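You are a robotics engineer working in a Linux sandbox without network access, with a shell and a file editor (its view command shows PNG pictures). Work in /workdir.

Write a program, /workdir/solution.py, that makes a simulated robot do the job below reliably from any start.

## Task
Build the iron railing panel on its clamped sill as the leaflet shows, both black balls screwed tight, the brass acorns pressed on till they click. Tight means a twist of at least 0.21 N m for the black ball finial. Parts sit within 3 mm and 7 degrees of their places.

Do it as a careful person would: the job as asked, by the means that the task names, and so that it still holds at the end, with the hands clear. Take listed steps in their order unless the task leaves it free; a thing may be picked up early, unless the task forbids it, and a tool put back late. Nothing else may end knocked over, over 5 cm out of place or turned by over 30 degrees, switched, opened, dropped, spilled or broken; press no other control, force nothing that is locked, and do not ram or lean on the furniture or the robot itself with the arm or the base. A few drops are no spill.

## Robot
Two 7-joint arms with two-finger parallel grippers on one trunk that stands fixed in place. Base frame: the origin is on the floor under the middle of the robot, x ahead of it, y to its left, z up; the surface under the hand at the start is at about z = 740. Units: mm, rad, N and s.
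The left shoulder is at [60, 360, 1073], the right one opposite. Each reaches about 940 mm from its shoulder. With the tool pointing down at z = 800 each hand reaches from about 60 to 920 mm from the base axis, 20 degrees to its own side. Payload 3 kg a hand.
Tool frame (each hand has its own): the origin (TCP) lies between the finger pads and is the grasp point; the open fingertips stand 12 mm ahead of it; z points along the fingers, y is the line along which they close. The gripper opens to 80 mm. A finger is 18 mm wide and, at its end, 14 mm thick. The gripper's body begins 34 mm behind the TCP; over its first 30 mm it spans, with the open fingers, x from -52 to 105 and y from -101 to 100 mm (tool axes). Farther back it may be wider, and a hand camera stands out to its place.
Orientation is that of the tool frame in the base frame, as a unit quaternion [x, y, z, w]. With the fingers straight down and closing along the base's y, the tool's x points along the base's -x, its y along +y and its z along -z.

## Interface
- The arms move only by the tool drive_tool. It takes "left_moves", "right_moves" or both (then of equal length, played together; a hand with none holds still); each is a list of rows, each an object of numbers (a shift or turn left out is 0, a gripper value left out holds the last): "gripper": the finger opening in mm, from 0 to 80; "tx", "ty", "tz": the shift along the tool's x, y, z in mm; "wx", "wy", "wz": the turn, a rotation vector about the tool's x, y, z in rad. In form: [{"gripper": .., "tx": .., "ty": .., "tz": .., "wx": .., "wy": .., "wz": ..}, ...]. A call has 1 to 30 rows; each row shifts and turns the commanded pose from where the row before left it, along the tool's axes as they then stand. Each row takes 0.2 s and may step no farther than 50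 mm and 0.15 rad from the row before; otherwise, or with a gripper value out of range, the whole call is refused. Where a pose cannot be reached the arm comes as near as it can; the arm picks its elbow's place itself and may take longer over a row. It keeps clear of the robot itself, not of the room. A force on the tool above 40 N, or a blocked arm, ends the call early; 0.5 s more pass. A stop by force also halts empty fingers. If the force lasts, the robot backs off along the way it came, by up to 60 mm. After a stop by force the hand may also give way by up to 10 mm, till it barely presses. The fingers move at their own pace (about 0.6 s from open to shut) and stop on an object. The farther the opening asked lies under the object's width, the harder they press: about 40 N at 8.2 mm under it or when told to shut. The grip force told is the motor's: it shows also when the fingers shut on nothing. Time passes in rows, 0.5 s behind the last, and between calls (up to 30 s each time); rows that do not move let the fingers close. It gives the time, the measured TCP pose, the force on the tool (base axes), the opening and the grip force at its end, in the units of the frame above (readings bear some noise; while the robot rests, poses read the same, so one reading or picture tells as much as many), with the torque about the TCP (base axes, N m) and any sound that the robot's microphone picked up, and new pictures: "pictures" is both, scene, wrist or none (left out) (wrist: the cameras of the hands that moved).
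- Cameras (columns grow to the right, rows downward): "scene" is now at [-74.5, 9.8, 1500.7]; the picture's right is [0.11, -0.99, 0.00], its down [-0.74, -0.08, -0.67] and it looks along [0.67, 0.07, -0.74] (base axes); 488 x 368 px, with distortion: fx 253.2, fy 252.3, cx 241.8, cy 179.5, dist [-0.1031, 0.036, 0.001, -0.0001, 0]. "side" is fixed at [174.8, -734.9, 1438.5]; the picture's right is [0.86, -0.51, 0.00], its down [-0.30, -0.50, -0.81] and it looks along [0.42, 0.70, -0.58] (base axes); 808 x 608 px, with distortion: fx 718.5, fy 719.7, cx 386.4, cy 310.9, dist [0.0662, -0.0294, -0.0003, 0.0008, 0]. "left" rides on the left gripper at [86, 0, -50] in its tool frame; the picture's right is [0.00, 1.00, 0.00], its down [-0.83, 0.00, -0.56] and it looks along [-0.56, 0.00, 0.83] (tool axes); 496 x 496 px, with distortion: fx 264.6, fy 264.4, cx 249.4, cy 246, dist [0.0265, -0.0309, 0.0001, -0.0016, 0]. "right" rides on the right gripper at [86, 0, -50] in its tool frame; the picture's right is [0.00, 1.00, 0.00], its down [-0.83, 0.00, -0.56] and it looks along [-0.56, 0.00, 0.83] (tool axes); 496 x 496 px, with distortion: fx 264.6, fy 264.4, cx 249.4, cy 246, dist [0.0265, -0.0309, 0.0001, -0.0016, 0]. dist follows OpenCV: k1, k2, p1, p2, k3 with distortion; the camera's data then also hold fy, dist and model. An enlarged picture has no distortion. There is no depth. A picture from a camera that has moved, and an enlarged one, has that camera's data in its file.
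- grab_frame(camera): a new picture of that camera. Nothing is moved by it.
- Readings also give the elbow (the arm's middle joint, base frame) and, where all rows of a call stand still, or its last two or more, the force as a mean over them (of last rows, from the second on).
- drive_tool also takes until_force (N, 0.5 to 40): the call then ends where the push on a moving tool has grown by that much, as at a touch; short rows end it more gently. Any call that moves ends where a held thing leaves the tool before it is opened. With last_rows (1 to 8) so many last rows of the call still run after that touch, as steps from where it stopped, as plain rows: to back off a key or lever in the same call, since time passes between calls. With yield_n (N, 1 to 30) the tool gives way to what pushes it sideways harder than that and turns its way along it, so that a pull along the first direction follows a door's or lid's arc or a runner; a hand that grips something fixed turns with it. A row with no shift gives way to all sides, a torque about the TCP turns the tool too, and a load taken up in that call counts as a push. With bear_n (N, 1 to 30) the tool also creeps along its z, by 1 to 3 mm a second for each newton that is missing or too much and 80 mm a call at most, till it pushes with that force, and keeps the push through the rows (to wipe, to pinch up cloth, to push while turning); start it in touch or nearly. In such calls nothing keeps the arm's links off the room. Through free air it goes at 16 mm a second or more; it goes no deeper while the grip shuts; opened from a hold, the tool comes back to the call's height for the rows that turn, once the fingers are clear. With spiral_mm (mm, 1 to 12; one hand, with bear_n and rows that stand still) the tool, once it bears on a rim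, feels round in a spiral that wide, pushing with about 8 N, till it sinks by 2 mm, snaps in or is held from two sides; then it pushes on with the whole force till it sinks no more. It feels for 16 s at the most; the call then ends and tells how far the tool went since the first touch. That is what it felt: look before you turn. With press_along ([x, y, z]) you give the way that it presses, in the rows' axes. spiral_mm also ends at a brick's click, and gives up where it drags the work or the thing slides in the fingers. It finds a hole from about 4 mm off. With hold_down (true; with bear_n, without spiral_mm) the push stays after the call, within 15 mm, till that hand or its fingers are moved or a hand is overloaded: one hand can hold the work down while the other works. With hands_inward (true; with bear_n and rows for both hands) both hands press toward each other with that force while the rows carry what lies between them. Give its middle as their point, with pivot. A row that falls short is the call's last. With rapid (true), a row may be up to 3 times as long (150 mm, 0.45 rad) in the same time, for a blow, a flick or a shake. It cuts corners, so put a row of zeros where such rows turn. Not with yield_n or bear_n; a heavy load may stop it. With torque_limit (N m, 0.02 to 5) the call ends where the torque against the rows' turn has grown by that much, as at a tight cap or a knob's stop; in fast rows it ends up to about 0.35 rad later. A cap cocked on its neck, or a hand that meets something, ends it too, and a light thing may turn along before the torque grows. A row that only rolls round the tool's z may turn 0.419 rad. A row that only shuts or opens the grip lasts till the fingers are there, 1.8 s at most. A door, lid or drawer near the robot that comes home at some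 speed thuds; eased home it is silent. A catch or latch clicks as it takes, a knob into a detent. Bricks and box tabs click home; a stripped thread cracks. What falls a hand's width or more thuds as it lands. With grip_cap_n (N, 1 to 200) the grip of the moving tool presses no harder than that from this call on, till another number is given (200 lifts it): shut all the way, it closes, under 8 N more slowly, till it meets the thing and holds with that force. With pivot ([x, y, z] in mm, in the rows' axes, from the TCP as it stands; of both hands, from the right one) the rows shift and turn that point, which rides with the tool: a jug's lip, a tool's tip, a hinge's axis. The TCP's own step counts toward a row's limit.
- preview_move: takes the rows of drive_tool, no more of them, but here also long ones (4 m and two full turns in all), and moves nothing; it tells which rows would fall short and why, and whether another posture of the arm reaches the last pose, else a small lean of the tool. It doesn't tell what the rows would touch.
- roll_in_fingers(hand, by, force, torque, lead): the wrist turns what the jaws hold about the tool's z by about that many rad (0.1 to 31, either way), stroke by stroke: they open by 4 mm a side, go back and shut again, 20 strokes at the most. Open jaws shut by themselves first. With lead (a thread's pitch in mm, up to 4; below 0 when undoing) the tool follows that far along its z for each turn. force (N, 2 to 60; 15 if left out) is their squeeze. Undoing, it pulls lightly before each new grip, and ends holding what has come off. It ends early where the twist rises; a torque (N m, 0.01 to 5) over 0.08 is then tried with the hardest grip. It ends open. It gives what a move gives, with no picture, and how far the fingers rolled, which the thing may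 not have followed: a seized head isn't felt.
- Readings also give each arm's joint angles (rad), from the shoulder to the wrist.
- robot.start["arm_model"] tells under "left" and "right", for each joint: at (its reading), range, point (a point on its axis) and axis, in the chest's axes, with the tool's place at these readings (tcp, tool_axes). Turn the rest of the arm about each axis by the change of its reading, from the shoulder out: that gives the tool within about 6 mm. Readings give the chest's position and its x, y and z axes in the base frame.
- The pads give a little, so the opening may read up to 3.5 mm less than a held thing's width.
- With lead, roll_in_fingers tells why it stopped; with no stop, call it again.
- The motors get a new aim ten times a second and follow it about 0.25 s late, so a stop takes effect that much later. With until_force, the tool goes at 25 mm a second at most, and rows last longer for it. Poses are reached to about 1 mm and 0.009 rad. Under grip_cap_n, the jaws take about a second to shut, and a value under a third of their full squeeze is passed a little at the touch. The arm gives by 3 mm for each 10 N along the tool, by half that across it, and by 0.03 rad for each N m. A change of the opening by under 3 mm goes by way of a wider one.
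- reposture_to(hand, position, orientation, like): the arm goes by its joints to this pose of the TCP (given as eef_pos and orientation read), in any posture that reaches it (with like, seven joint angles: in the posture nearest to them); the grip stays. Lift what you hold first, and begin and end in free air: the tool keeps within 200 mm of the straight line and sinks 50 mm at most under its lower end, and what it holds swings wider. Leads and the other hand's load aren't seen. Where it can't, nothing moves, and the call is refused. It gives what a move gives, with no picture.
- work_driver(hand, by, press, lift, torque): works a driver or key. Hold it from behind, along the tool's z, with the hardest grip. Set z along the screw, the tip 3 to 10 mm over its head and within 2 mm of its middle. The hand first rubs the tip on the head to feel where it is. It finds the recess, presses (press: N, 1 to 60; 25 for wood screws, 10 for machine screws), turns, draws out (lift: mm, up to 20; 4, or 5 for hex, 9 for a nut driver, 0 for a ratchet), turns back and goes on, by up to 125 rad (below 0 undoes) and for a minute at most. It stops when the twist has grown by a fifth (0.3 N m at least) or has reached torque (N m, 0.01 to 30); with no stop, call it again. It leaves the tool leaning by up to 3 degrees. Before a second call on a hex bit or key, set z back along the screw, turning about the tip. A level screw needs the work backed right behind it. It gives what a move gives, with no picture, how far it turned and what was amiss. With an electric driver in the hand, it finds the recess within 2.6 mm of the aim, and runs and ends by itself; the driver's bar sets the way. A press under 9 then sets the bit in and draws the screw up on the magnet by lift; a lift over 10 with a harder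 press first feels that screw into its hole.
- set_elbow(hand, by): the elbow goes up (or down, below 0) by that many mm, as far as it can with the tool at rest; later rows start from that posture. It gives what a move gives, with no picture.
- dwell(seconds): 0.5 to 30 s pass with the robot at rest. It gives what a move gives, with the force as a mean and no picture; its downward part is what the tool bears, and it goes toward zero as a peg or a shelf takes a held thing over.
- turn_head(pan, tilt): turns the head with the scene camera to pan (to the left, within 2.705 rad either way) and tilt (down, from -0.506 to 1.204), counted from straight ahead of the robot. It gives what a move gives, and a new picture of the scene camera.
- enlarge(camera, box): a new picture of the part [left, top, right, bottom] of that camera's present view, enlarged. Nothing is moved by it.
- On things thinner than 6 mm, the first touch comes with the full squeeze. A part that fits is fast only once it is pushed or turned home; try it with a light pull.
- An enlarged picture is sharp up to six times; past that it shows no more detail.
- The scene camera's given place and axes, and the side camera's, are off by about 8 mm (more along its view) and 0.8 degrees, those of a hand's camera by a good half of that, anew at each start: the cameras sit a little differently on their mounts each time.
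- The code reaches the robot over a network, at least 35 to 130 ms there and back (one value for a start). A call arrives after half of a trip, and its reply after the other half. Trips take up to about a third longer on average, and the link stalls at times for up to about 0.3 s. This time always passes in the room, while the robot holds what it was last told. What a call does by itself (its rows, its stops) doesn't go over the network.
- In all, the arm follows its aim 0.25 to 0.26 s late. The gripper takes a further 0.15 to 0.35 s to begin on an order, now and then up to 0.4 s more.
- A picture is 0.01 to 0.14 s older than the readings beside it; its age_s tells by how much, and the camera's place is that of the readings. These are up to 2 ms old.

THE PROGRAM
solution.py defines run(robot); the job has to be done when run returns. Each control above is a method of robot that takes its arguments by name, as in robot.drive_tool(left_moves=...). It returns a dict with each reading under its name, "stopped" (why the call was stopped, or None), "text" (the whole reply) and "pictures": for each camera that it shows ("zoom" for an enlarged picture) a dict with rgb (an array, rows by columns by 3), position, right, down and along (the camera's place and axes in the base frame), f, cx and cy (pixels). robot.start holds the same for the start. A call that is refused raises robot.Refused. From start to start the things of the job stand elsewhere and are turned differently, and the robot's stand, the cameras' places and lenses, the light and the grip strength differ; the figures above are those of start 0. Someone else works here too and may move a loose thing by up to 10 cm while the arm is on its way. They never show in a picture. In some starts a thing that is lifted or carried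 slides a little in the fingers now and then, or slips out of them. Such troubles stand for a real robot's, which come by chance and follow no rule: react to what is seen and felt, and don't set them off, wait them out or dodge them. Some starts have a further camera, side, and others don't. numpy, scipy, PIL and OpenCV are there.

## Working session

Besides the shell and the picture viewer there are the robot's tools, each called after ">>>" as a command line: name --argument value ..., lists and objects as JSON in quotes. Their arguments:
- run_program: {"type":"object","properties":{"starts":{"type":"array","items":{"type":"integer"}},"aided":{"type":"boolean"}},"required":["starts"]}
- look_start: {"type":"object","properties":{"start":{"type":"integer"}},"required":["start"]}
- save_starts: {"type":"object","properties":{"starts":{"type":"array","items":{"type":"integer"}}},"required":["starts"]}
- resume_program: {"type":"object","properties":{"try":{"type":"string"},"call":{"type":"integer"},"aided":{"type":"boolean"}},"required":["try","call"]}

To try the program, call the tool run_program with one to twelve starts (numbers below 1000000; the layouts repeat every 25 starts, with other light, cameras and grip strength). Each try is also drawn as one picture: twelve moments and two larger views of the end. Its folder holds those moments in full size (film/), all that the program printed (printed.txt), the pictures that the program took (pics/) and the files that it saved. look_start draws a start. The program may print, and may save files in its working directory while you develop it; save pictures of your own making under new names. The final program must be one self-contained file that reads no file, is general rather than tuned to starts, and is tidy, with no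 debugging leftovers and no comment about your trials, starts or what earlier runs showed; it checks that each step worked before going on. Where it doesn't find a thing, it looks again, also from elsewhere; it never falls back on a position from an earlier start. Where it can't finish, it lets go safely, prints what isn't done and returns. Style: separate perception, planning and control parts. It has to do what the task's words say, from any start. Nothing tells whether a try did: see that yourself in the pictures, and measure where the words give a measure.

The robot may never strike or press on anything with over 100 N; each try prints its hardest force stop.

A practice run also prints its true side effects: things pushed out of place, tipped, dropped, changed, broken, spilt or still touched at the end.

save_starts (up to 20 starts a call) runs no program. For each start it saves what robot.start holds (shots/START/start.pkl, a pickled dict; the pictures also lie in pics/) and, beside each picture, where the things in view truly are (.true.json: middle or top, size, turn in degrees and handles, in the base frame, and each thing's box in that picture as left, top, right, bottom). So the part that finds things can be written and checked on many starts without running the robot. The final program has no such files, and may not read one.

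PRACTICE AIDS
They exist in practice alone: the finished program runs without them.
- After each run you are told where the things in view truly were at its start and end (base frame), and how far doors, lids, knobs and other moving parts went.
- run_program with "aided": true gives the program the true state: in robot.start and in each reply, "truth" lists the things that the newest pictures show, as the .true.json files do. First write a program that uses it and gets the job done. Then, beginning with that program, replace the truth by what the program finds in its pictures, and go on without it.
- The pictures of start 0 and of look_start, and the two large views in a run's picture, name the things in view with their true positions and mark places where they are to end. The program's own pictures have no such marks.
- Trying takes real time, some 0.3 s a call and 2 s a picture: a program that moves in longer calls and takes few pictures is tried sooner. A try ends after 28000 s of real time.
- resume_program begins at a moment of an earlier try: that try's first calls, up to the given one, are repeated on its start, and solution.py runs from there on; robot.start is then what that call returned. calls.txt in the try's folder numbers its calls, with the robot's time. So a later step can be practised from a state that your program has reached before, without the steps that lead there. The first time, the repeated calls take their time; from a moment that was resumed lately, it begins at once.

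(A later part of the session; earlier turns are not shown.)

```bash
cd /workdir; ls; wc -l src/* dev/*; cat dev/build.sh; cat src/00_head.py src/10_geometry.py src/20_drawings.py
```

```text
dev
pics
runs
shots
solution.py
src
start0
summ.py
   13 src/00_head.py
  155 src/10_geometry.py
  187 src/20_drawings.py
  311 src/30_views.py
  115 src/33_calibration.py
  108 src/36_bench.py
   82 src/40_kinematics.py
  181 src/45_planner.py
  117 src/50_control.py
   78 src/55_mover.py
   92 src/60_eyes.py
  107 src/70_setup.py
   43 dev/ba.py
    5 dev/build.sh
    2 dev/cal11left.npy
    1 dev/cal11right.npy
    1 dev/cal4.npy
   33 dev/cam.py
   39 dev/dbg.py
   27 dev/e1.py
   18 dev/e2.py
   37 dev/e3.py
   59 dev/e4.py
    8 dev/e5.py
   14 dev/mont.py
   32 dev/off.py
   11 dev/t1.py
   11 dev/tr.py
   56 dev/xlib.py
 1943 total
#!/bin/bash
# usage: build.sh [extra dev files]  -> solution.py (development build)
cd /workdir
{ for f in src/[0-9]*.py; do cat $f; printf '\n\n'; done; cat dev/dbg.py; for f in "$@"; do cat dev/$f; done; } > solution.py
python3 -m py_compile solution.py && rm -rf __pycache__
"""Builds the iron railing panel on its clamped sill.

The file has five parts: geometry, the kit's drawings, perception, planning and
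control, followed by the job itself. Units are mm, rad and N.
"""

import itertools
from dataclasses import dataclass, field

import cv2
import numpy as np
from scipy.optimize import least_squares
from scipy.spatial.transform import Rotation
# ======================================================================
# Geometry
# ======================================================================

EX, EY, EZ = np.eye(3)


def unit(v):
    v = np.asarray(v, float)
    return v / max(np.linalg.norm(v), 1e-9)


def rotation(vector):
    return Rotation.from_rotvec(np.array(vector, float)).as_matrix()


def turn_vector(matrix):
    return Rotation.from_matrix(np.array(matrix)).as_rotvec()


def pose(position=(0, 0, 0), axes=None):
    """A rigid pose as a 4 x 4 matrix."""
    out = np.eye(4)
    out[:3, 3] = position
    if axes is not None:
        out[:3, :3] = axes
    return out


def turned(vector):
    return pose(axes=rotation(vector))


def axes_from(z, y):
    """Right-handed axes with this z, and y as near to the given one as can be."""
    z = unit(z)
    x = unit(np.cross(y, z))
    return np.column_stack([x, np.cross(z, x), z])


def inverse(frame):
    return pose(-frame[:3, :3].T @ frame[:3, 3], frame[:3, :3].T)


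def apply(frame, points):
    return np.asarray(points, float) @ frame[:3, :3].T + frame[:3, 3]


def shifted(frame, shift):
    """The pose moved along the base axes."""
    return pose(frame[:3, 3] + shift, frame[:3, :3])


def nudged(frame, step):
    """The pose after a small step (shift, turn) along its own axes."""
    return frame @ pose(step[:3], rotation(step[3:]))


def between(a, b, share):
    turn = turn_vector(a[:3, :3].T @ b[:3, :3])
    return pose(a[:3, 3] + share * (b[:3, 3] - a[:3, 3]), a[:3, :3] @ rotation(share * turn))


def apart(a, b):
    """Distance (mm) and angle (rad) between two poses."""
    return (float(np.linalg.norm(a[:3, 3] - b[:3, 3])),
            float(np.linalg.norm(turn_vector(a[:3, :3].T @ b[:3, :3]))))


def angle_between(a, b):
    return float(np.arccos(np.clip(unit(a) @ unit(b), -1, 1)))


def heading_of(frame):
    return float(np.arctan2(frame[1, 0], frame[0, 0]))


def tool_down(heading):
    """Axes of a tool that points down; at heading 0 its camera looks ahead."""
    return rotation(EZ * heading) @ np.diag([-1.0, 1.0, -1.0])


class Boxes:
    """A set of rounded boxes: centres, axes, half sizes and rounding radii."""

    def __init__(self, centre, axes, half, radius):
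        self.centre, self.axes, self.half, self.radius = centre, axes, half, radius

    @classmethod
    def spanning(cls, spans):
        """From rows (x0, x1, y0, y1, z0, z1) or the same with a radius."""
        rows = np.array([tuple(s) + (0.0,) * (7 - len(s)) for s in spans], float).reshape(-1, 7)
        low, high = rows[:, 0:6:2], rows[:, 1:6:2]
        return cls((low + high) / 2, np.tile(np.eye(3), (len(rows), 1, 1)), np.abs(high - low) / 2, rows[:, 6])

    @classmethod
    def capsule(cls, a, b, radius):
        a, b = np.asarray(a, float), np.asarray(b, float)
        along = unit(b - a)
        axes = axes_from(along, np.eye(3)[np.argmin(np.abs(along))])
        half = np.array([[0, 0, np.linalg.norm(b - a) / 2]])
        return cls(((a + b) / 2)[None], axes[None], half, np.array([float(radius)]))

    @classmethod
    def joined(cls, sets):
        sets = list(sets) or [cls.spanning([])]
        return cls(*(np.concatenate([getattr(s, key) for s in sets]) for key in ("centre", "axes", "half", "radius")))

    def __len__(self):
        return len(self.radius)

    def placed(self, frames):
        """The set under one pose, or under each of many in turn."""
        frames = np.asarray(frames).reshape(-1, 4, 4)
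        turn = frames[:, :3, :3]
        centre = np.einsum("nij,kj->nki", turn, self.centre) + frames[:, None, :3, 3]
        return Boxes(centre.reshape(-1, 3), (turn[:, None] @ self.axes[None]).reshape(-1, 3, 3),
                     np.tile(self.half, (len(frames), 1)), np.tile(self.radius, len(frames)))

    def grown(self, margin):
        return Boxes(self.centre, self.axes, self.half, self.radius + margin)

    def corners(self):
        signs = np.array(list(itertools.product((-1, 1), repeat=3)))
        local = signs[None] * (self.half + self.radius[:, None])[:, None]
        return self.centre[:, None] + np.einsum("nij,nkj->nki", self.axes, local)

    def gaps(self, other, most=80.0):
        """For each box a lower bound of its distance to the other set, told up to `most`."""
        out = np.full(len(self), most)
        if not len(self) or not len(other):
            return out
        local = np.einsum("nmi,mij->nmj", self.centre[:, None] - other.centre[None], other.axes)
        outside = local - np.clip(local, -other.half, other.half)
        reach = np.linalg.norm(self.half, axis=1) + self.radius
        i, j = np.nonzero(np.linalg.norm(outside, axis=2) - reach[:, None] - other.radius < most)
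        if not len(i):
            return out
        mine, theirs = self.axes[i].transpose(0, 2, 1), other.axes[j].transpose(0, 2, 1)
        offset = self.centre[i] - other.centre[j]
        line = offset
        for _ in range(2):
            near = np.einsum("pk,pki->pi", np.clip(np.einsum("pi,pki->pk", line, theirs),
                                                   -other.half[j], other.half[j]), theirs)
            line = offset + np.einsum("pk,pki->pi", np.clip(np.einsum("pi,pki->pk", near - offset, mine),
                                                            -self.half[i], self.half[i]), mine)
        crossed = np.cross(mine[:, :, None], theirs[:, None]).reshape(-1, 9, 3)
        ways = np.concatenate([mine, theirs, crossed, (line - near)[:, None]], axis=1)
        length = np.linalg.norm(ways, axis=2)
        ways = ways / np.maximum(length, 1e-9)[..., None]
        gap = (np.abs(ways @ offset[..., None]) - np.abs(ways @ self.axes[i]) @ self.half[i][..., None]
               - np.abs(ways @ other.axes[j]) @ other.half[j][..., None])[..., 0]
        gap = np.where(length > 1e-3, gap, -np.inf).max(axis=1) - self.radius[i] - other.radius[j]
        np.minimum.at(out, i, gap)
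        return out
# ======================================================================
# The kit's drawings
# ======================================================================

SILL_HEIGHT = 28.0
HOLE_PITCH = 37.5
TENON = 21.5
SHOULDER = 134.0
RAIL_THICKNESS = 8.0
THREAD_PITCH = 1.25


@dataclass
class Shape:
    """A rigid thing, as convex pieces for the pictures and as boxes for the planner.

    `rests` are the ways it can lie, as poses over the spot of the table under its middle,
    and it looks the same after a turn by `period` about its own z."""
    name: str
    colour: str
    pieces: list
    boxes: Boxes
    middle: np.ndarray
    period: float
    rough: list = field(default_factory=list)
    rests: list = field(default_factory=list)

    def __post_init__(self):
        self.middle = np.array(self.middle, float)
        self.points = np.vstack(self.pieces + self.rough)
        self.reach = float(np.linalg.norm(self.points - self.middle, axis=1).max())

    def lying(self, turn, raised=0.0):
        """Its pose when turned that way, with the lowest point on the table or raised over it."""
        axes = rotation(turn) if np.ndim(turn) == 1 else turn
        middle = axes @ self.middle
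        return pose([-middle[0], -middle[1], raised - (self.points @ axes.T)[:, 2].min()], axes)


def loft(*rings):
    """A convex piece through rings of (outline, height)."""
    return np.vstack([np.c_[outline, np.full(len(outline), z)] for outline, z in rings])


def oblong(x, y=None):
    return np.array([(-1, -1), (1, -1), (1, 1), (-1, 1)]) * (x / 2, (x if y is None else y) / 2)


def polygon(radius, corners=16):
    angles = (np.arange(corners) + 0.5) * 2 * np.pi / corners
    return radius * np.c_[np.cos(angles), np.sin(angles)]


def slab(x, y, low, high, at=(0, 0)):
    return loft((oblong(x, y) + at, low), (oblong(x, y) + at, high))


def tenon():
    return loft((oblong(5.5), -TENON), (oblong(9.8), 2.5 - TENON), (oblong(9.8), 0))


def draw_scroll():
    strap = np.array([(1.7, 8.5), (2.9, 15), (5.0, 20), (8.1, 25), (12, 30), (16, 35), (19.6, 40), (22.4, 45),
                      (24.1, 50), (24.5, 54.5), (23.9, 59), (21.5, 64), (17.8, 67.5), (12.8, 68.9), (8.3, 67.6),
                      (5.1, 64), (4.1, 59), (5.1, 54.5), (7.5, 51.7), (10.5, 50.9), (13.1, 52.5)])
    way = np.gradient(strap, axis=0)
    across = way[:, ::-1] * (1, -1) / np.linalg.norm(way, axis=1, keepdims=True) * 1.6
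    pieces = [tenon(), slab(16, 16, 0, 9)]
    for side, k in itertools.product((-1, 1), range(len(strap) - 1)):
        quad = np.vstack([strap[k:k + 2] + across[k:k + 2], strap[k:k + 2] - across[k:k + 2]]) * (side, 1)
        pieces.append(np.vstack([np.c_[np.full(4, x), quad] for x in (-6, 6)]))
    boxes = Boxes.spanning([(-5, 5, -5, 5, -TENON, 0), (-8, 8, -8, 8, 0, 9), (-6, 6, -9, 9, 9, 24),
                            (-6, 6, -18, 18, 24, 36), (-6, 6, -26, 26, 36, 70.5)])
    shape = Shape("scroll", "iron", pieces, boxes, (0, 0, 24.5), np.pi)
    flat = rotation(EY * np.pi / 2)
    shape.rests = [shape.lying(flat)] + [shape.lying(rotation(EY * pitch) @ flat) for pitch in (-0.42, 0.42)]
    shape.rests += [shape.lying(rotation(EX * roll) @ flat) for roll in (-0.4, 0.4)]
    return shape


def draw_bar():
    pin = loft((polygon(3.9, 10), SHOULDER), (polygon(3.9, 10), SHOULDER + 18), (polygon(1.6, 10), SHOULDER + 22))
    pieces = [tenon(), slab(13.8, 13.8, 0, 28), slab(13.8, 13.8, 114, SHOULDER), pin]
    twist = loft((polygon(8.2, 10), 28), (polygon(8.2, 10), 114))
    boxes = Boxes.spanning([(-5, 5, -5, 5, -TENON, 0), (-8, 8, -8, 8, 0, SHOULDER),
                            (-4, 4, -4, 4, SHOULDER, SHOULDER + 22)])
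    shape = Shape("bar", "iron", pieces, boxes, (0, 0, 67), np.pi / 2, rough=[twist])
    shape.rests = [shape.lying(EY * np.pi / 2)]
    return shape


def draw_post():
    stud = loft((polygon(3.9, 10), SHOULDER), (polygon(3.9, 10), SHOULDER + 20))
    boxes = Boxes.spanning([(-5, 5, -5, 5, -TENON, 0), (-8, 8, -8, 8, 0, SHOULDER),
                            (-4, 4, -4, 4, SHOULDER, SHOULDER + 20)])
    shape = Shape("post", "iron", [tenon(), slab(15.9, 15.9, 0, SHOULDER)], boxes, (0, 0, 66), np.pi / 2,
                  rough=[stud])
    shape.rests = [shape.lying(EY * np.pi / 2)]
    return shape


def draw_rail():
    half = RAIL_THICKNESS / 2
    hole = polygon(5.1, 12)
    cell = hole / np.abs(hole).max(axis=1, keepdims=True) * 12.5
    pieces = [slab(25, 5.5, -half, half, (0, side * 165.25)) for side in (-1, 1)]
    pieces += [slab(25, 50, -half, half, (0, 75 * k + 37.5)) for k in range(-2, 2)]
    for k, n in itertools.product(range(-2, 3), range(12)):
        wedge = np.vstack([hole[[n - 1, n]], cell[[n - 1, n]]]) + (0, 75 * k)
        pieces.append(loft((wedge, -half), (wedge, half)))
    shape = Shape("rail", "iron", pieces, Boxes.spanning([(-12.5, 12.5, -168, 168, -half, half)]), (0, 0, 0), np.pi)
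    shape.rests = [shape.lying(np.zeros(3), 6.0)]
    return shape


def draw_ball():
    head = loft((polygon(9.5, 8), 12.3), (polygon(14.7, 8), 17.5), (polygon(14.7, 8), 30), (polygon(8, 8), 37.7))
    stem = loft((polygon(11), 0), (polygon(11), 12))
    boxes = Boxes.spanning([(-4, 4, -4, 4, 6, 12, 6), (-6, 6, -6, 6, 20, 30, 8)])
    shape = Shape("ball", "iron", [stem, head], boxes, (0, 0, 19), np.pi / 4)
    shape.rests = [shape.lying(np.zeros(3))]
    return shape


def draw_acorn():
    rings = ((8.5, 0), (8.5, 17)), ((13.3, 16.3), (14.4, 22.6), (12.6, 24)), ((2.2, 38), (2.4, 42.5))
    dome = (12.6, 24), (12.2, 28), (10.4, 32.7), (7.2, 36.8), (3, 39.3)
    pieces = [loft(*((polygon(r), z) for r, z in ring)) for ring in (*rings, dome)]
    boxes = Boxes.spanning([(-3, 3, -3, 3, 5.5, 12, 5.5), (-5, 5, -5, 5, 22, 33, 9.5)])
    shape = Shape("acorn", "brass", pieces, boxes, (0, 0, 21.3), 0.0)
    shape.rests = [shape.lying(np.zeros(3))]
    return shape


def draw_fixture(name, colour, period, *slabs):
    """A fixed thing of slabs (x size, y size, bottom, top[, centre]) over its foot on the table."""
    pieces = [slab(*s) for s in slabs]
    boxes = Boxes.spanning([np.column_stack([p.min(axis=0), p.max(axis=0)]).ravel() for p in pieces])
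    shape = Shape(name, colour, pieces, boxes, (0, 0, max(s[3] for s in slabs) / 2), period)
    shape.rests = [np.eye(4)]
    return shape


def draw_leaflet():
    slope = np.arctan2(134, 265)
    lean = pose((-96.5, 0, 0), rotation(EY * slope))
    sheet = apply(lean, slab(2, 420, 0, 297))
    boxes = Boxes.joined([Boxes.spanning([(-2, 60, -211, 211, 0, 297)]).placed(lean),
                          Boxes.spanning([(-96, 97, -211, 211, 0, 20), (0, 97, -211, 211, 0, 200)])])
    shape = Shape("leaflet", "paper", [sheet], boxes, (-30, 0, 132), 2 * np.pi)
    shape.rests = [np.eye(4)]
    return shape


SCROLL, BAR, POST, RAIL, BALL, ACORN = draw_scroll(), draw_bar(), draw_post(), draw_rail(), draw_ball(), draw_acorn()
LEAFLET = draw_leaflet()
RACK = draw_fixture("rack", "walnut", np.pi, (140, 160, 0, 28), (140, 184, 0, 4))
BLOCK = draw_fixture("block", "walnut", np.pi, (122, 130, 0, 28), (122, 154, 0, 4))
BATTEN = draw_fixture("batten", "walnut", np.pi, (58, 16, 0, 12))
SILL = draw_fixture("sill", "iron", np.pi, (70, 418, 0, 6), (26, 340, 0, SILL_HEIGHT),
                    *((24, 38, 0, 35, (0, y)) for y in (-182, 182)),
                    *((14, 14, 0, 41, (0, y)) for y in (-186, 186)),
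                    *((12, 12, 0, 12, (x, y)) for x in (-25, 25) for y in (-198, 198)))
SILL_PLATE = SILL.pieces.pop(0)
RACK_SOCKETS = [(BAR, (50, y, 28)) for y in (-60, 0, 60)] + [(POST, (-50, y, 28)) for y in (-30, 30)]

# The bench in the sill's frame: its top, and the fences behind it and on its left.
BENCH_TOP = (-238, 460, -598, 598)
FENCES = [(540, 900, -2000, 2000, -740, 1500), (-2000, 900, 688, 1000, -740, 1500)]
# The robot's own plate and the head's pole, in the base frame.
ROBOT_PLATE = (-200, 175, -520, 520, 700, 740)
HEAD_POLE = (-160, -60, -45, 45, 740, 1560)


@dataclass(eq=False)
class Thing:
    """A thing on the bench: `state` is fixed, loose, held, fitted or missing."""
    shape: Shape
    frame: np.ndarray
    state: str = "loose"

    @property
    def middle(self):
        return apply(self.frame, self.shape.middle)

    def boxes(self):
        return self.shape.boxes.placed(self.frame)
```

```bash
cd /workdir; cat src/30_views.py src/33_calibration.py src/36_bench.py
```

```text
# ======================================================================
# Perception: pictures and outlines
# ======================================================================

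CAMERA_TILT = np.arctan2(0.5623, 0.8269)
CAMERA_MOUNT = pose((86, 0, -50), axes_from((-np.sin(CAMERA_TILT), 0, np.cos(CAMERA_TILT)),
                                            (-np.cos(CAMERA_TILT), 0, -np.sin(CAMERA_TILT))))


def colour_tone(image, colour):
    """Below 0 where a picture, scaled so that the table is white, shows this colour."""
    r, g, b = np.moveaxis(image, -1, 0)
    if colour == "iron":
        return np.maximum((r - 0.55 * np.minimum(b, 0.9) - 0.2) / 0.1, (g - 1.35 * r - 0.07) / 0.05)
    if colour == "brass":
        return (b - 0.62 * g + 0.04) / 0.12
    if colour == "walnut":
        return np.maximum(g - 0.68, 2 * (b - 0.97 * r)) / 0.12
    return np.maximum(1.17 * r - b, 0.6 - r) / 0.12


class View:
    """A picture with its camera. `image` is scaled so that the bare table is (1, 1, 1);
    `robot` holds the robot's boxes at that moment: all of them, and the dark ones."""

    def __init__(self, image, frame, lens, distortion=(0, 0, 0, 0, 0), valid=None, robot=None):
        self.image, self.frame, self.robot = image, frame, robot
        self.lens = np.array(lens, float)
        self.distortion = np.array(distortion, float)
        self.height, self.width = image.shape[:2]
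        self.valid = np.ones((self.height, self.width), bool) if valid is None else valid
        self._tones = {}

    @property
    def eye(self):
        return self.frame[:3, 3]

    def tone(self, colour):
        if colour not in self._tones:
            self._tones[colour] = colour_tone(self.image, colour).astype(np.float32)
        return self._tones[colour]

    def depth(self, points):
        return (np.asarray(points) - self.eye) @ self.frame[:3, 2]

    def scale(self, point):
        """Pixels per mm at that point."""
        return self.lens[0] / max(self.depth(point), 1.0)

    def project(self, points):
        local = (np.asarray(points, float) - self.eye) @ self.frame[:3, :3]
        flat = local[..., :2] / np.maximum(local[..., 2:], 1.0)
        if self.distortion.any():
            k1, k2, p1, p2, _ = self.distortion
            x, y = flat[..., 0], flat[..., 1]
            square = np.minimum(x * x + y * y, 2.0)
            gain = 1 + k1 * square + k2 * square ** 2
            flat = np.stack([x * gain + 2 * p1 * x * y + p2 * (square + 2 * x * x),
                             y * gain + p1 * (square + 2 * y * y) + 2 * p2 * x * y], axis=-1)
        return flat * self.lens[:2] + self.lens[2:]

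    def shows(self, points, border=0):
        pixels = self.project(points)
        inside = (pixels >= border) & (pixels <= (self.width - 1 - border, self.height - 1 - border))
        return inside.all(axis=-1) & (self.depth(points) > 10)

    def rays(self, pixels):
        fx, fy, cx, cy = self.lens
        flat = cv2.undistortPoints(np.array(pixels, float).reshape(-1, 1, 2),
                                   np.array([[fx, 0, cx], [0, fy, cy], [0, 0, 1]]), self.distortion).reshape(-1, 2)
        rays = np.c_[flat, np.ones(len(flat))] @ self.frame[:3, :3].T
        return rays / np.linalg.norm(rays, axis=1, keepdims=True)

    def flattened(self, centre, half, pixel):
        """The level plane through `centre` as a camera at the same place would see it looking
        straight down: columns run along x, rows against y, `pixel` mm apart."""
        columns, rows = (int(round(h / pixel)) for h in np.broadcast_to(half, 2))
        x, y = np.meshgrid(np.arange(-columns, columns + 1) * pixel, np.arange(rows, -rows - 1, -1) * pixel)
        points = np.stack([x, y, np.zeros_like(x)], axis=-1) + centre
        pixels = self.project(points).astype(np.float32)
        spread = 0.4 * pixel * self.scale(centre)
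        image = cv2.GaussianBlur(self.image, (0, 0), spread) if 0.6 < spread < 6 else self.image
        image = cv2.remap(image, pixels[..., 0], pixels[..., 1], cv2.INTER_LINEAR)
        focal = (self.eye[2] - centre[2]) / pixel
        offset = (self.eye - centre) / pixel
        return View(image, pose(self.eye, np.diag([1.0, -1.0, -1.0])),
                    (focal, focal, columns + offset[0], rows - offset[1]), valid=self.shows(points, 1),
                    robot=self.robot)

    def paint(self, canvas, pieces, frame, value=255, zoom=1):
        """Fills the outlines of convex pieces; returns each one's corners in order round it."""
        points = apply(frame, np.vstack(pieces))
        ahead = self.depth(points) > 5
        pixels = np.clip((self.project(points) + 0.5) * zoom - 0.5, -30000, 30000).astype(np.float32)
        rings, first = [], 0
        for piece in pieces:
            mine = slice(first, first + len(piece))
            first += len(piece)
            order = cv2.convexHull(pixels[mine], returnPoints=False)[:, 0] if ahead[mine].all() else []
            if len(order):
                cv2.fillConvexPoly(canvas, np.round(pixels[mine][order] * 16).astype(np.int32), value, cv2.LINE_8, 4)
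            rings.append(piece[order])
        return rings

    def silhouette(self, shape, frame):
        """The share of each pixel that the shape covers."""
        canvas = np.zeros((self.height * 3, self.width * 3), np.uint8)
        self.paint(canvas, shape.pieces + shape.rough, frame, zoom=3)
        return cv2.resize(canvas, (self.width, self.height), interpolation=cv2.INTER_AREA).astype(np.float32) / 255

    def distances(self, boxes, stride=4):
        """For each pixel the distance to the nearest box, from rays `stride` pixels apart."""
        columns, rows = -(-self.width // stride), -(-self.height // stride)
        grid = np.stack(np.meshgrid(np.arange(columns), np.arange(rows)), axis=-1) * stride + (stride - 1) / 2
        nearest = ray_hits(self.eye, self.rays(grid), boxes).reshape(rows, columns).astype(np.float32)
        nearest = cv2.erode(nearest, cv2.getStructuringElement(cv2.MORPH_CROSS, (3, 3)))
        return np.repeat(np.repeat(nearest, stride, axis=0), stride, axis=1)[:self.height, :self.width]


def ray_hits(eye, rays, boxes):
    """How far each ray goes before it enters a box."""
    nearest = np.full(len(rays), 1e6)
    for centre, axes, half, radius in zip(boxes.centre, boxes.axes, boxes.half, boxes.radius):
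        start, size = (eye - centre) @ axes, half + radius
        if (np.abs(start) < size).all():
            continue
        way = rays @ axes
        way[np.abs(way) < 1e-9] = 1e-9
        one, two = (-size - start) / way, (size - start) / way
        enter, leave = np.minimum(one, two).max(axis=1), np.maximum(one, two).min(axis=1)
        nearest = np.where((enter < leave) & (enter > 0), np.minimum(nearest, enter), nearest)
    return nearest


@dataclass
class Sight:
    """A view, and the pixels in it that can tell something about the thing looked for."""
    view: View
    open: np.ndarray

    def evidence(self, colour):
        return np.clip(-self.view.tone(colour), -1, 1) * self.open


def sample(image, pixels):
    pixels = np.asarray(pixels, np.float32)
    rows = pixels.reshape(len(pixels), -1, 2)
    values = cv2.remap(image, rows[..., 0], rows[..., 1], cv2.INTER_LINEAR, borderMode=cv2.BORDER_CONSTANT)
    return values.reshape(pixels.shape[:-1])


def outline(view, shape, frame):
    """Points of the shape that lie on its outline in the view, and the outward normals there."""
    canvas = np.zeros((view.height * 2, view.width * 2), np.uint8)
    rings = view.paint(canvas, shape.pieces + shape.rough, frame, zoom=2)[:len(shape.pieces)]
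    rings = [ring for ring in rings if len(ring) > 2]
    if not rings:
        return np.zeros((0, 3)), np.zeros((0, 2))
    first, last = np.vstack(rings), np.vstack([np.roll(ring, -1, axis=0) for ring in rings])
    way = view.project(apply(frame, last)) - view.project(apply(frame, first))
    length = np.linalg.norm(way, axis=1)
    spacing = max(2.5, view.scale(apply(frame, shape.middle)) * shape.reach / 45)
    count = np.minimum(np.round(length / spacing + 0.15), 200).astype(int)
    edge = np.repeat(np.arange(len(first)), count)
    if not len(edge):
        return np.zeros((0, 3)), np.zeros((0, 2))
    share = (np.arange(len(edge)) - np.repeat(np.cumsum(count) - count, count) + 0.5) / count[edge]
    points = first[edge] + share[:, None] * (last - first)[edge]
    normals = (way[:, ::-1] * (1, -1) / np.maximum(length, 1e-9)[:, None])[edge]
    pixels = view.project(apply(frame, points))
    clear = np.ones(len(points), bool)
    for out in (1.3, 2.6):
        clear &= sample(canvas, (pixels + out * normals) * 2 + 0.5) < 100
    return points[clear], normals[clear]


def find_edges(sight, colour, pixels, normals, reach):
    """For outline points: how far outward the colour's border lies, and which of them can be seen."""
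    steps = np.arange(-reach - 3, reach + 4)
    line = pixels[:, None] + steps[None, :, None] * normals[:, None]
    aside = normals[:, None, ::-1] * (1, -1)
    tone = np.clip(sight.view.tone(colour), -1.6, 4.0)
    profile = sum(sample(tone, line + k * aside) for k in (-1, 0, 1)) / 3
    open_line = sample(sight.open.astype(np.uint8) * 255, line) > 250
    seen = open_line[:, reach + 1:reach + 6].all(axis=1)
    rise = (profile[:, 4:] - profile[:, :-4] + 1.5 * (profile[:, 3:-1] - profile[:, 1:-3])) / 2.5
    inner = rise[:, 1:-1]
    usable = open_line[:, 5:-1] & open_line[:, 3:-3] & (inner >= rise[:, 2:]) & (inner >= rise[:, :-2])
    usable &= np.minimum(profile[:, :-6], profile[:, 1:-5]) < 0.4
    weight = np.where(usable, np.sqrt(np.maximum(inner, 0)), 0) * np.exp(-0.5 * (steps[3:-3] / (reach + 1)) ** 2)
    best = weight.argmax(axis=1)
    index = np.arange(len(pixels))
    a, b, c = rise[index, best], rise[index, best + 1], rise[index, best + 2]
    offset = best - reach + np.clip(0.5 * (a - c) / np.minimum(a - 2 * b + c, -1e-6), -0.5, 0.5)
    return np.where(seen & (b > 0.3) & (weight[index, best] > 0), offset, np.nan), seen


@dataclass
class Fit:
    """A pose, the share of the outline that could be seen, and the share of that which agrees."""
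    frame: np.ndarray
    seen: float
    match: float

    def good(self, match=0.6, seen=0.25):
        return self.match >= match and self.seen >= seen


def fit_outline(shape, frame, sights, freedom, reaches=(5, 5, 3, 3, 2, 1.2, 1.2)):
    """Moves the shape till its outlines lie on the colour's borders in all sights.

    `freedom` is a 6 x n matrix of the steps (shift and turn of the shape's middle, base axes)
    by which the true pose may well differ from the given one."""
    centre = apply(frame, shape.middle)

    def posed(amounts):
        step = freedom @ amounts
        turn = rotation(step[3:])
        return pose(centre + step[:3] - turn @ centre, turn) @ frame

    amounts = np.zeros(freedom.shape[1])
    for reach in reaches:
        here, found = posed(amounts), []
        for sight in sights:
            points, normals = outline(sight.view, shape, here)
            if not len(points):
                continue
            scale = sight.view.scale(centre)
            pixels = sight.view.project(apply(here, points))
            offset, _ = find_edges(sight, shape.colour, pixels, normals, int(max(2, reach * scale)))
            ok = np.isfinite(offset)
            found.append((sight.view, points[ok], normals[ok], (pixels * normals).sum(axis=1)[ok] + offset[ok],
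                          max(0.6, 0.3 * reach * scale)))

        def misses(values):
            moved = posed(values)
            return np.concatenate([np.zeros(0)] + [((view.project(apply(moved, points)) * normals).sum(axis=1) - aims)
                                                   / spread for view, points, normals, aims, spread in found])

        for _ in range(3):
            miss = misses(amounts)
            slope = np.column_stack([(misses(amounts + 1e-3 * e) - miss) / 1e-3 for e in np.eye(len(amounts))])
            weight = 0.3 / (1 + miss ** 2) ** 1.5
            amounts = amounts - np.linalg.solve(slope.T @ (weight[:, None] * slope) + np.eye(len(amounts)),
                                                slope.T @ (weight * miss) + amounts)
    return judge(shape, posed(amounts), sights)


def judge(shape, frame, sights):
    total = seen_count = agree = 0
    for sight in sights:
        points, normals = outline(sight.view, shape, frame)
        if not len(points):
            continue
        slack = max(1.0, sight.view.scale(apply(frame, shape.middle)) * (0.5 + shape.reach / 300))
        offset, seen = find_edges(sight, shape.colour, sight.view.project(apply(frame, points)), normals,
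                                  int(slack) + 1)
        total += len(points)
        seen_count += seen.sum()
        agree += (np.abs(offset) < slack).sum()
    return Fit(frame, seen_count / max(total, 1), agree / max(seen_count, 1))


def freedom_of(shift, turn, axes=None):
    """Steps of so many mm along, and rad about, three axes."""
    axes = np.eye(3) if axes is None else axes
    steps = np.zeros((6, 6))
    steps[:3, :3] = axes * np.broadcast_to(shift, 3)
    steps[3:, 3:] = axes * np.broadcast_to(turn, 3)
    return steps


def match_templates(shape, poses, flats, pixel, count):
    """The best (score, pose), apart from each other, of these poses shifted along flattened sights."""
    best = which = None
    evidence = [flat.evidence(shape.colour).astype(np.float32) for flat in flats]
    opens = [flat.open.astype(np.float32) for flat in flats]
    anchor = apply(poses[0], shape.middle)
    for index, frame in enumerate(poses):
        total, seen, area = 0, 0, 0
        for flat, signs, open_mask in zip(flats, evidence, opens):
            template, corner = template_of(flat.view, shape, frame, max(1.5, 2.0 / pixel))
            spot = flat.view.project(np.r_[anchor[:2], flat.view.eye[2] - flat.view.lens[0] * pixel])
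            origin = tuple(int(v) for v in np.round(spot - corner))
            total = total + cv2.filter2D(signs, -1, template, anchor=origin, borderType=cv2.BORDER_CONSTANT)
            seen = seen + cv2.filter2D(open_mask, -1, np.abs(template), anchor=origin, borderType=cv2.BORDER_CONSTANT)
            area = max(area, np.abs(template).sum())
        score = total / (np.maximum(seen, 0.6 * area) + 0.1 * area)
        which = np.zeros(score.shape, int) if best is None else np.where(score > best, index, which)
        best = score if best is None else np.maximum(best, score)
    out = []
    for _ in range(count):
        row, column = np.unravel_index(best.argmax(), best.shape)
        shift = (np.array([column, row]) - np.round(spot)) * (pixel, -pixel)
        out.append((float(best[row, column]), shifted(poses[which[row, column]], np.r_[shift, 0])))
        cv2.circle(best, (int(column), int(row)), int(max(3, min(shape.reach / 3, 14) / pixel)), -1.0, -1)
    return out


def template_of(view, shape, frame, rim):
    """The shape's silhouette with a negative rim round it, and the pixel of its top left corner."""
    points = apply(frame, shape.points)
    foot = np.r_[apply(frame, shape.middle)[:2], points[:, 2].min()]
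    pixels = view.project(np.vstack([points, foot, foot + EZ * 30, foot - EZ * 30]))
    corner = np.floor(pixels.min(axis=0) - 2 * rim - 2)
    width, height = (np.ceil(pixels.max(axis=0) + 2 * rim + 2) - corner).astype(int)
    small = View(np.zeros((height, width), np.uint8), view.frame, view.lens - np.r_[0, 0, corner])
    inside = small.silhouette(shape, frame)
    away = cv2.distanceTransform((inside < 0.4).astype(np.uint8), cv2.DIST_L2, 3)
    around = ((away > 1.2) & (away <= 1.2 + rim)).astype(np.float32)
    return inside / inside.sum() - around / around.sum(), corner
# ======================================================================
# Perception: the sill and the cameras' mounts
# ======================================================================

def picture_frame(picture):
    return pose(picture["position"], axes_from(picture["along"], picture["down"]))


def picture_view(picture, frame, white=(1, 1, 1), robot=None):
    lens = (picture["f"], picture.get("fy", picture["f"]), picture["cx"], picture["cy"])
    image = np.asarray(picture["rgb"], np.float32) / np.asarray(white, np.float32)
    return View(image, frame, lens, picture.get("dist", np.zeros(5)), robot=robot)


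def table_colour(pixels):
    """The colour of the bare wood among these pixels, or None if it is not most of them."""
    if len(pixels) < 150:
        return None
    r, g, b = pixels.T + 1
    wood = pixels[(g > 1.06 * b) & (g < 1.7 * b) & (r > 0.95 * g) & (r < 1.4 * g)]
    if len(wood) < 0.35 * len(pixels):
        return None
    return np.median(wood[wood[:, 1] >= np.percentile(wood[:, 1], 30)], axis=0)


def hole_centres(sill):
    return apply(sill, [(0, HOLE_PITCH * k, SILL_HEIGHT) for k in range(-4, 5)])


def find_sill(view, centre, half, headings, pixel):
    """(score, pose) of the sill near `centre`, by its red plate, dark bar, holes and clamps."""
    flat = view.flattened(centre + EZ * SILL_HEIGHT, half, pixel)
    image = np.where(flat.valid[..., None], np.minimum(flat.image, 1.15), 1).astype(np.float32)
    holes = [slab(11, 11, SILL_HEIGHT, SILL_HEIGHT, (0, HOLE_PITCH * k)) for k in range(-4, 5)]
    layers = (([SILL_PLATE], (0.8, 0.42, 0.45)), (SILL.pieces[:1], (0.36, 0.4, 0.52)),
              (holes, (0.1, 0.1, 0.12)), (SILL.pieces[1:], (0.8, 0.92, 1.15)))
    best = (-1.0, None)
    for heading in headings:
        frame = pose(centre, rotation(EZ * heading))
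        pixels = flat.project(apply(frame, SILL.points))
        corner = np.floor(pixels.min(axis=0) - 10 / pixel)
        width, height = (np.ceil(pixels.max(axis=0) + 10 / pixel) - corner).astype(int)
        if width >= flat.width or height >= flat.height:
            continue
        canvas = np.ones((height * 3, width * 3, 3), np.float32)
        small = View(canvas[::3, ::3], flat.frame, flat.lens - np.r_[0, 0, corner])
        for pieces, colour in layers:
            small.paint(canvas, pieces, frame, colour, zoom=3)
        template = cv2.resize(canvas, (width, height), interpolation=cv2.INTER_AREA)
        _, score, _, spot = cv2.minMaxLoc(cv2.matchTemplate(sill_features(image), sill_features(template),
                                                            cv2.TM_CCOEFF_NORMED))
        if score > best[0]:
            best = (score, shifted(frame, np.r_[(spot - corner) * (pixel, -pixel), 0]))
    return best


def sill_features(image):
    r, g, b = np.moveaxis(image, -1, 0)
    return np.dstack([g, 2.5 * (r - g), b - g]).astype(np.float32)


def spot_holes(view, sill, reach):
    """(index, pixel) of the sill's holes that show clearly within `reach` mm of where they should."""
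    pixel, rim = 0.4, 22
    steps = np.abs(np.arange(-rim, rim + 1)) * pixel
    template = np.clip((np.maximum(steps[:, None], steps[None]) - 5.5) / 0.8, -0.5, 0.5).astype(np.float32)
    heading = np.degrees(np.arctan2(sill[1, 0], sill[0, 0]))
    template = cv2.warpAffine(template, cv2.getRotationMatrix2D((rim, rim), heading, 1), template.shape,
                              borderMode=cv2.BORDER_REPLICATE)
    found = []
    for index, centre in enumerate(hole_centres(sill)):
        if not view.shows(centre, 10 * view.scale(centre)):
            continue
        flat = view.flattened(centre, reach + rim * pixel, pixel)
        score = cv2.matchTemplate(np.log(flat.image[..., 1] + flat.image[..., 2] + 0.1), template,
                                  cv2.TM_CCOEFF_NORMED)
        row, column = np.unravel_index(score.argmax(), score.shape)
        if score[row, column] < 0.72 or min(row, column) < 1 or max(row, column) > len(score) - 2:
            continue
        shift = [at + 0.5 * (a - c) / (a - 2 * b + c) - (len(score) - 1) / 2
                 for at, (a, b, c) in ((column, score[row, column - 1:column + 2]), (row, score[row - 1:row + 2, column]))]
        found.append((index, view.project(centre + np.r_[shift[0], -shift[1], 0] * pixel)))
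    return found


def calibrate(shots, sill):
    """From (view, frame as given) of the sill by one hand: (the mount's correction, the sill's pose, error in mm)."""
    def unpack(values):
        return pose(values[:3], rotation(values[3:6])), pose(sill[:3, 3] + values[6:9],
                                                             rotation(EZ * values[9]) @ sill[:3, :3])

    def aim_views(values):
        mount, frame = unpack(values)
        for view, given in shots:
            view.frame = given @ mount
        return frame

    spread = np.array([5, 5, 5, 0.008, 0.008, 0.008, 20, 20, 5, 0.05])
    values = np.zeros(10)
    for reach in (16, 4):
        frame = aim_views(values)
        spotted = [spot_holes(view, frame, reach) for view, _ in shots]
        if sum(len(holes) >= 3 for holes in spotted) < 3:
            return None

        def misses(trial):
            centres = hole_centres(aim_views(trial))
            return np.concatenate([(view.project(centres[index]) - pixel) / view.scale(centres[index]) / 0.15
                                   for (view, _), holes in zip(shots, spotted) for index, pixel in holes]
                                  + [trial / spread])

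        values = least_squares(misses, values, x_scale=spread, loss="soft_l1").x
        result = least_squares(misses, values, x_scale=spread, loss="cauchy", f_scale=2.0)
        values = result.x
    return (*unpack(values), 0.15 * float(np.percentile(np.abs(result.fun[:-10]), 75)))
# ======================================================================
# Perception: what lies where on the bench
# ======================================================================

class Bench:
    """The bench, placed by the sill, with the things known on it."""

    def __init__(self, sill):
        self.sill = Thing(SILL, sill, "fixed")
        self.things = [self.sill]

    @property
    def frame(self):
        return self.sill.frame

    @property
    def level(self):
        return self.frame[2, 3]

    def point(self, x, y, z=0.0):
        return apply(self.frame, (x, y, z))

    def local(self, points):
        return apply(inverse(self.frame), points)

    def inside(self, points):
        """How far points lie within the table's edges."""
        x, y = np.moveaxis(self.local(points)[..., :2], -1, 0)
        return np.minimum(np.minimum(x - BENCH_TOP[0], BENCH_TOP[1] - x), np.minimum(y - BENCH_TOP[2], BENCH_TOP[3] - y))

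    def present(self, skip=()):
        return [t for t in self.things if t.state not in ("missing", "held") and t not in skip]

    def of(self, shape, state):
        return [t for t in self.things if t.shape is shape and t.state == state]

    def table_boxes(self):
        return Boxes.spanning([(*BENCH_TOP, -60, 0)]).placed(self.frame)

    def room_boxes(self):
        return Boxes.joined([Boxes.spanning(FENCES).placed(self.frame), Boxes.spanning([ROBOT_PLATE, HEAD_POLE])])

    def thing_boxes(self, skip=()):
        return Boxes.joined(t.boxes() for t in self.present(skip))

    def obstacles(self, skip=()):
        return Boxes.joined([self.table_boxes(), self.room_boxes(), self.thing_boxes(skip)])

    def sight(self, view, colour, point, reach, skip=(), on_table=False):
        """The view with all masked that hides a thing at `point` or could be mistaken for it."""
        others = self.present(skip)
        alike = [t for t in others if t.shape.colour == colour or (colour == "walnut" and t.shape.colour == "iron")]
        solid, dark = view.robot
        front = view.distances(Boxes.joined([solid] + [t.boxes() for t in others if t not in alike and t is not self.sill]))
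        grid = np.stack(np.meshgrid(np.linspace(0, view.width - 1, 40), np.linspace(0, view.height - 1, 40)), axis=-1)
        rays = view.rays(grid)
        sink = np.maximum(-rays[:, 2], 1e-3)

        def spread(values):
            return sample(values.reshape(40, 40).astype(np.float32), np.stack(np.meshgrid(
                np.linspace(0, 39, view.width), np.linspace(0, 39, view.height)), axis=-1))

        limit = np.maximum(view.eye[2] - point[2], 0) / sink if view.eye[2] > point[2] + 30 else np.full(len(rays), 1e4)
        blocked = front < spread(np.minimum(limit, np.linalg.norm(point - view.eye) + reach / 2))
        if colour == "iron":
            blocked |= view.distances(dark) < 1e5
        if on_table:
            blocked |= spread(self.inside(view.eye + rays * ((view.eye[2] - self.level) / sink)[:, None])) < 3
        canvas = np.zeros(blocked.shape, np.uint8)
        for thing in alike:
            view.paint(canvas, thing.shape.pieces + thing.shape.rough, thing.frame)
        grow = 2 * int(np.clip(0.9 * view.scale(point), 1, 3)) + 1
        return Sight(view, view.valid & ~blocked & (cv2.dilate(canvas, np.ones((grow, grow), np.uint8)) == 0))

    def sights_of(self, thing, views):
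        return [self.sight(view, thing.shape.colour, thing.middle, thing.shape.reach, [thing])
                for view in views if view.shows(apply(thing.frame, thing.shape.points)).mean() > 0.3]

    def candidates(self, shape, views, centre, half, count, skip=(), rests=None, headings=None):
        """The best (score, pose) for the shape lying within `half` mm of `centre`."""
        pixel = float(np.clip(shape.reach / 45, 1.2, 4.0)) if shape is not RAIL else 2.0
        rests = shape.rests if rests is None else rests
        spot = np.r_[centre[:2], self.level + apply(rests[0], shape.middle)[2]]
        near = [view for view in views if view.shows(spot, -0.5 * half * view.scale(spot)) and view.eye[2] > spot[2] + 60]
        flats = [self.sight(view.flattened(spot, half + shape.reach, pixel), shape.colour, spot, shape.reach, skip, True)
                 for view in near]
        flats = [flat for flat in flats if flat.open.any()]
        if sum((flat.evidence(shape.colour) > 0.3).sum() for flat in flats) * pixel ** 2 < 150:
            return []
        poses = []
        for rest in rests:
            period = shape.period if rest[2, 2] > 0.99 else 2 * np.pi
            step = np.clip(3.5 * pixel / shape.reach, 0.03, 0.4)
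            for heading in np.arange(0, period + 1e-6, step) if headings is None else headings:
                poses.append(pose(np.r_[centre[:2], self.level], rotation(EZ * heading)) @ rest)
        found = match_templates(shape, poses, flats, pixel, count)
        return [(score, frame) for score, frame in found
                if np.abs(apply(frame, shape.middle) - spot)[:2].max() <= half + 2]

    def refine(self, thing, views, shift=4.0, turn=0.15, reaches=(5, 5, 3, 3, 2, 1.2, 1.2)):
        """A fit of the thing's pose, which is free as far as the thing can move at all."""
        shape = thing.shape
        standing = thing.frame[2, 2] > 0.995 and shape in (BALL, ACORN) and thing.middle[2] < self.level + 24
        if thing.state == "fixed" or standing:
            freedom = freedom_of((shift, shift, 0), (0, 0, turn))
        else:
            freedom = freedom_of(shift, turn)
        return fit_outline(shape, thing.frame, self.sights_of(thing, views), freedom, reaches)
```

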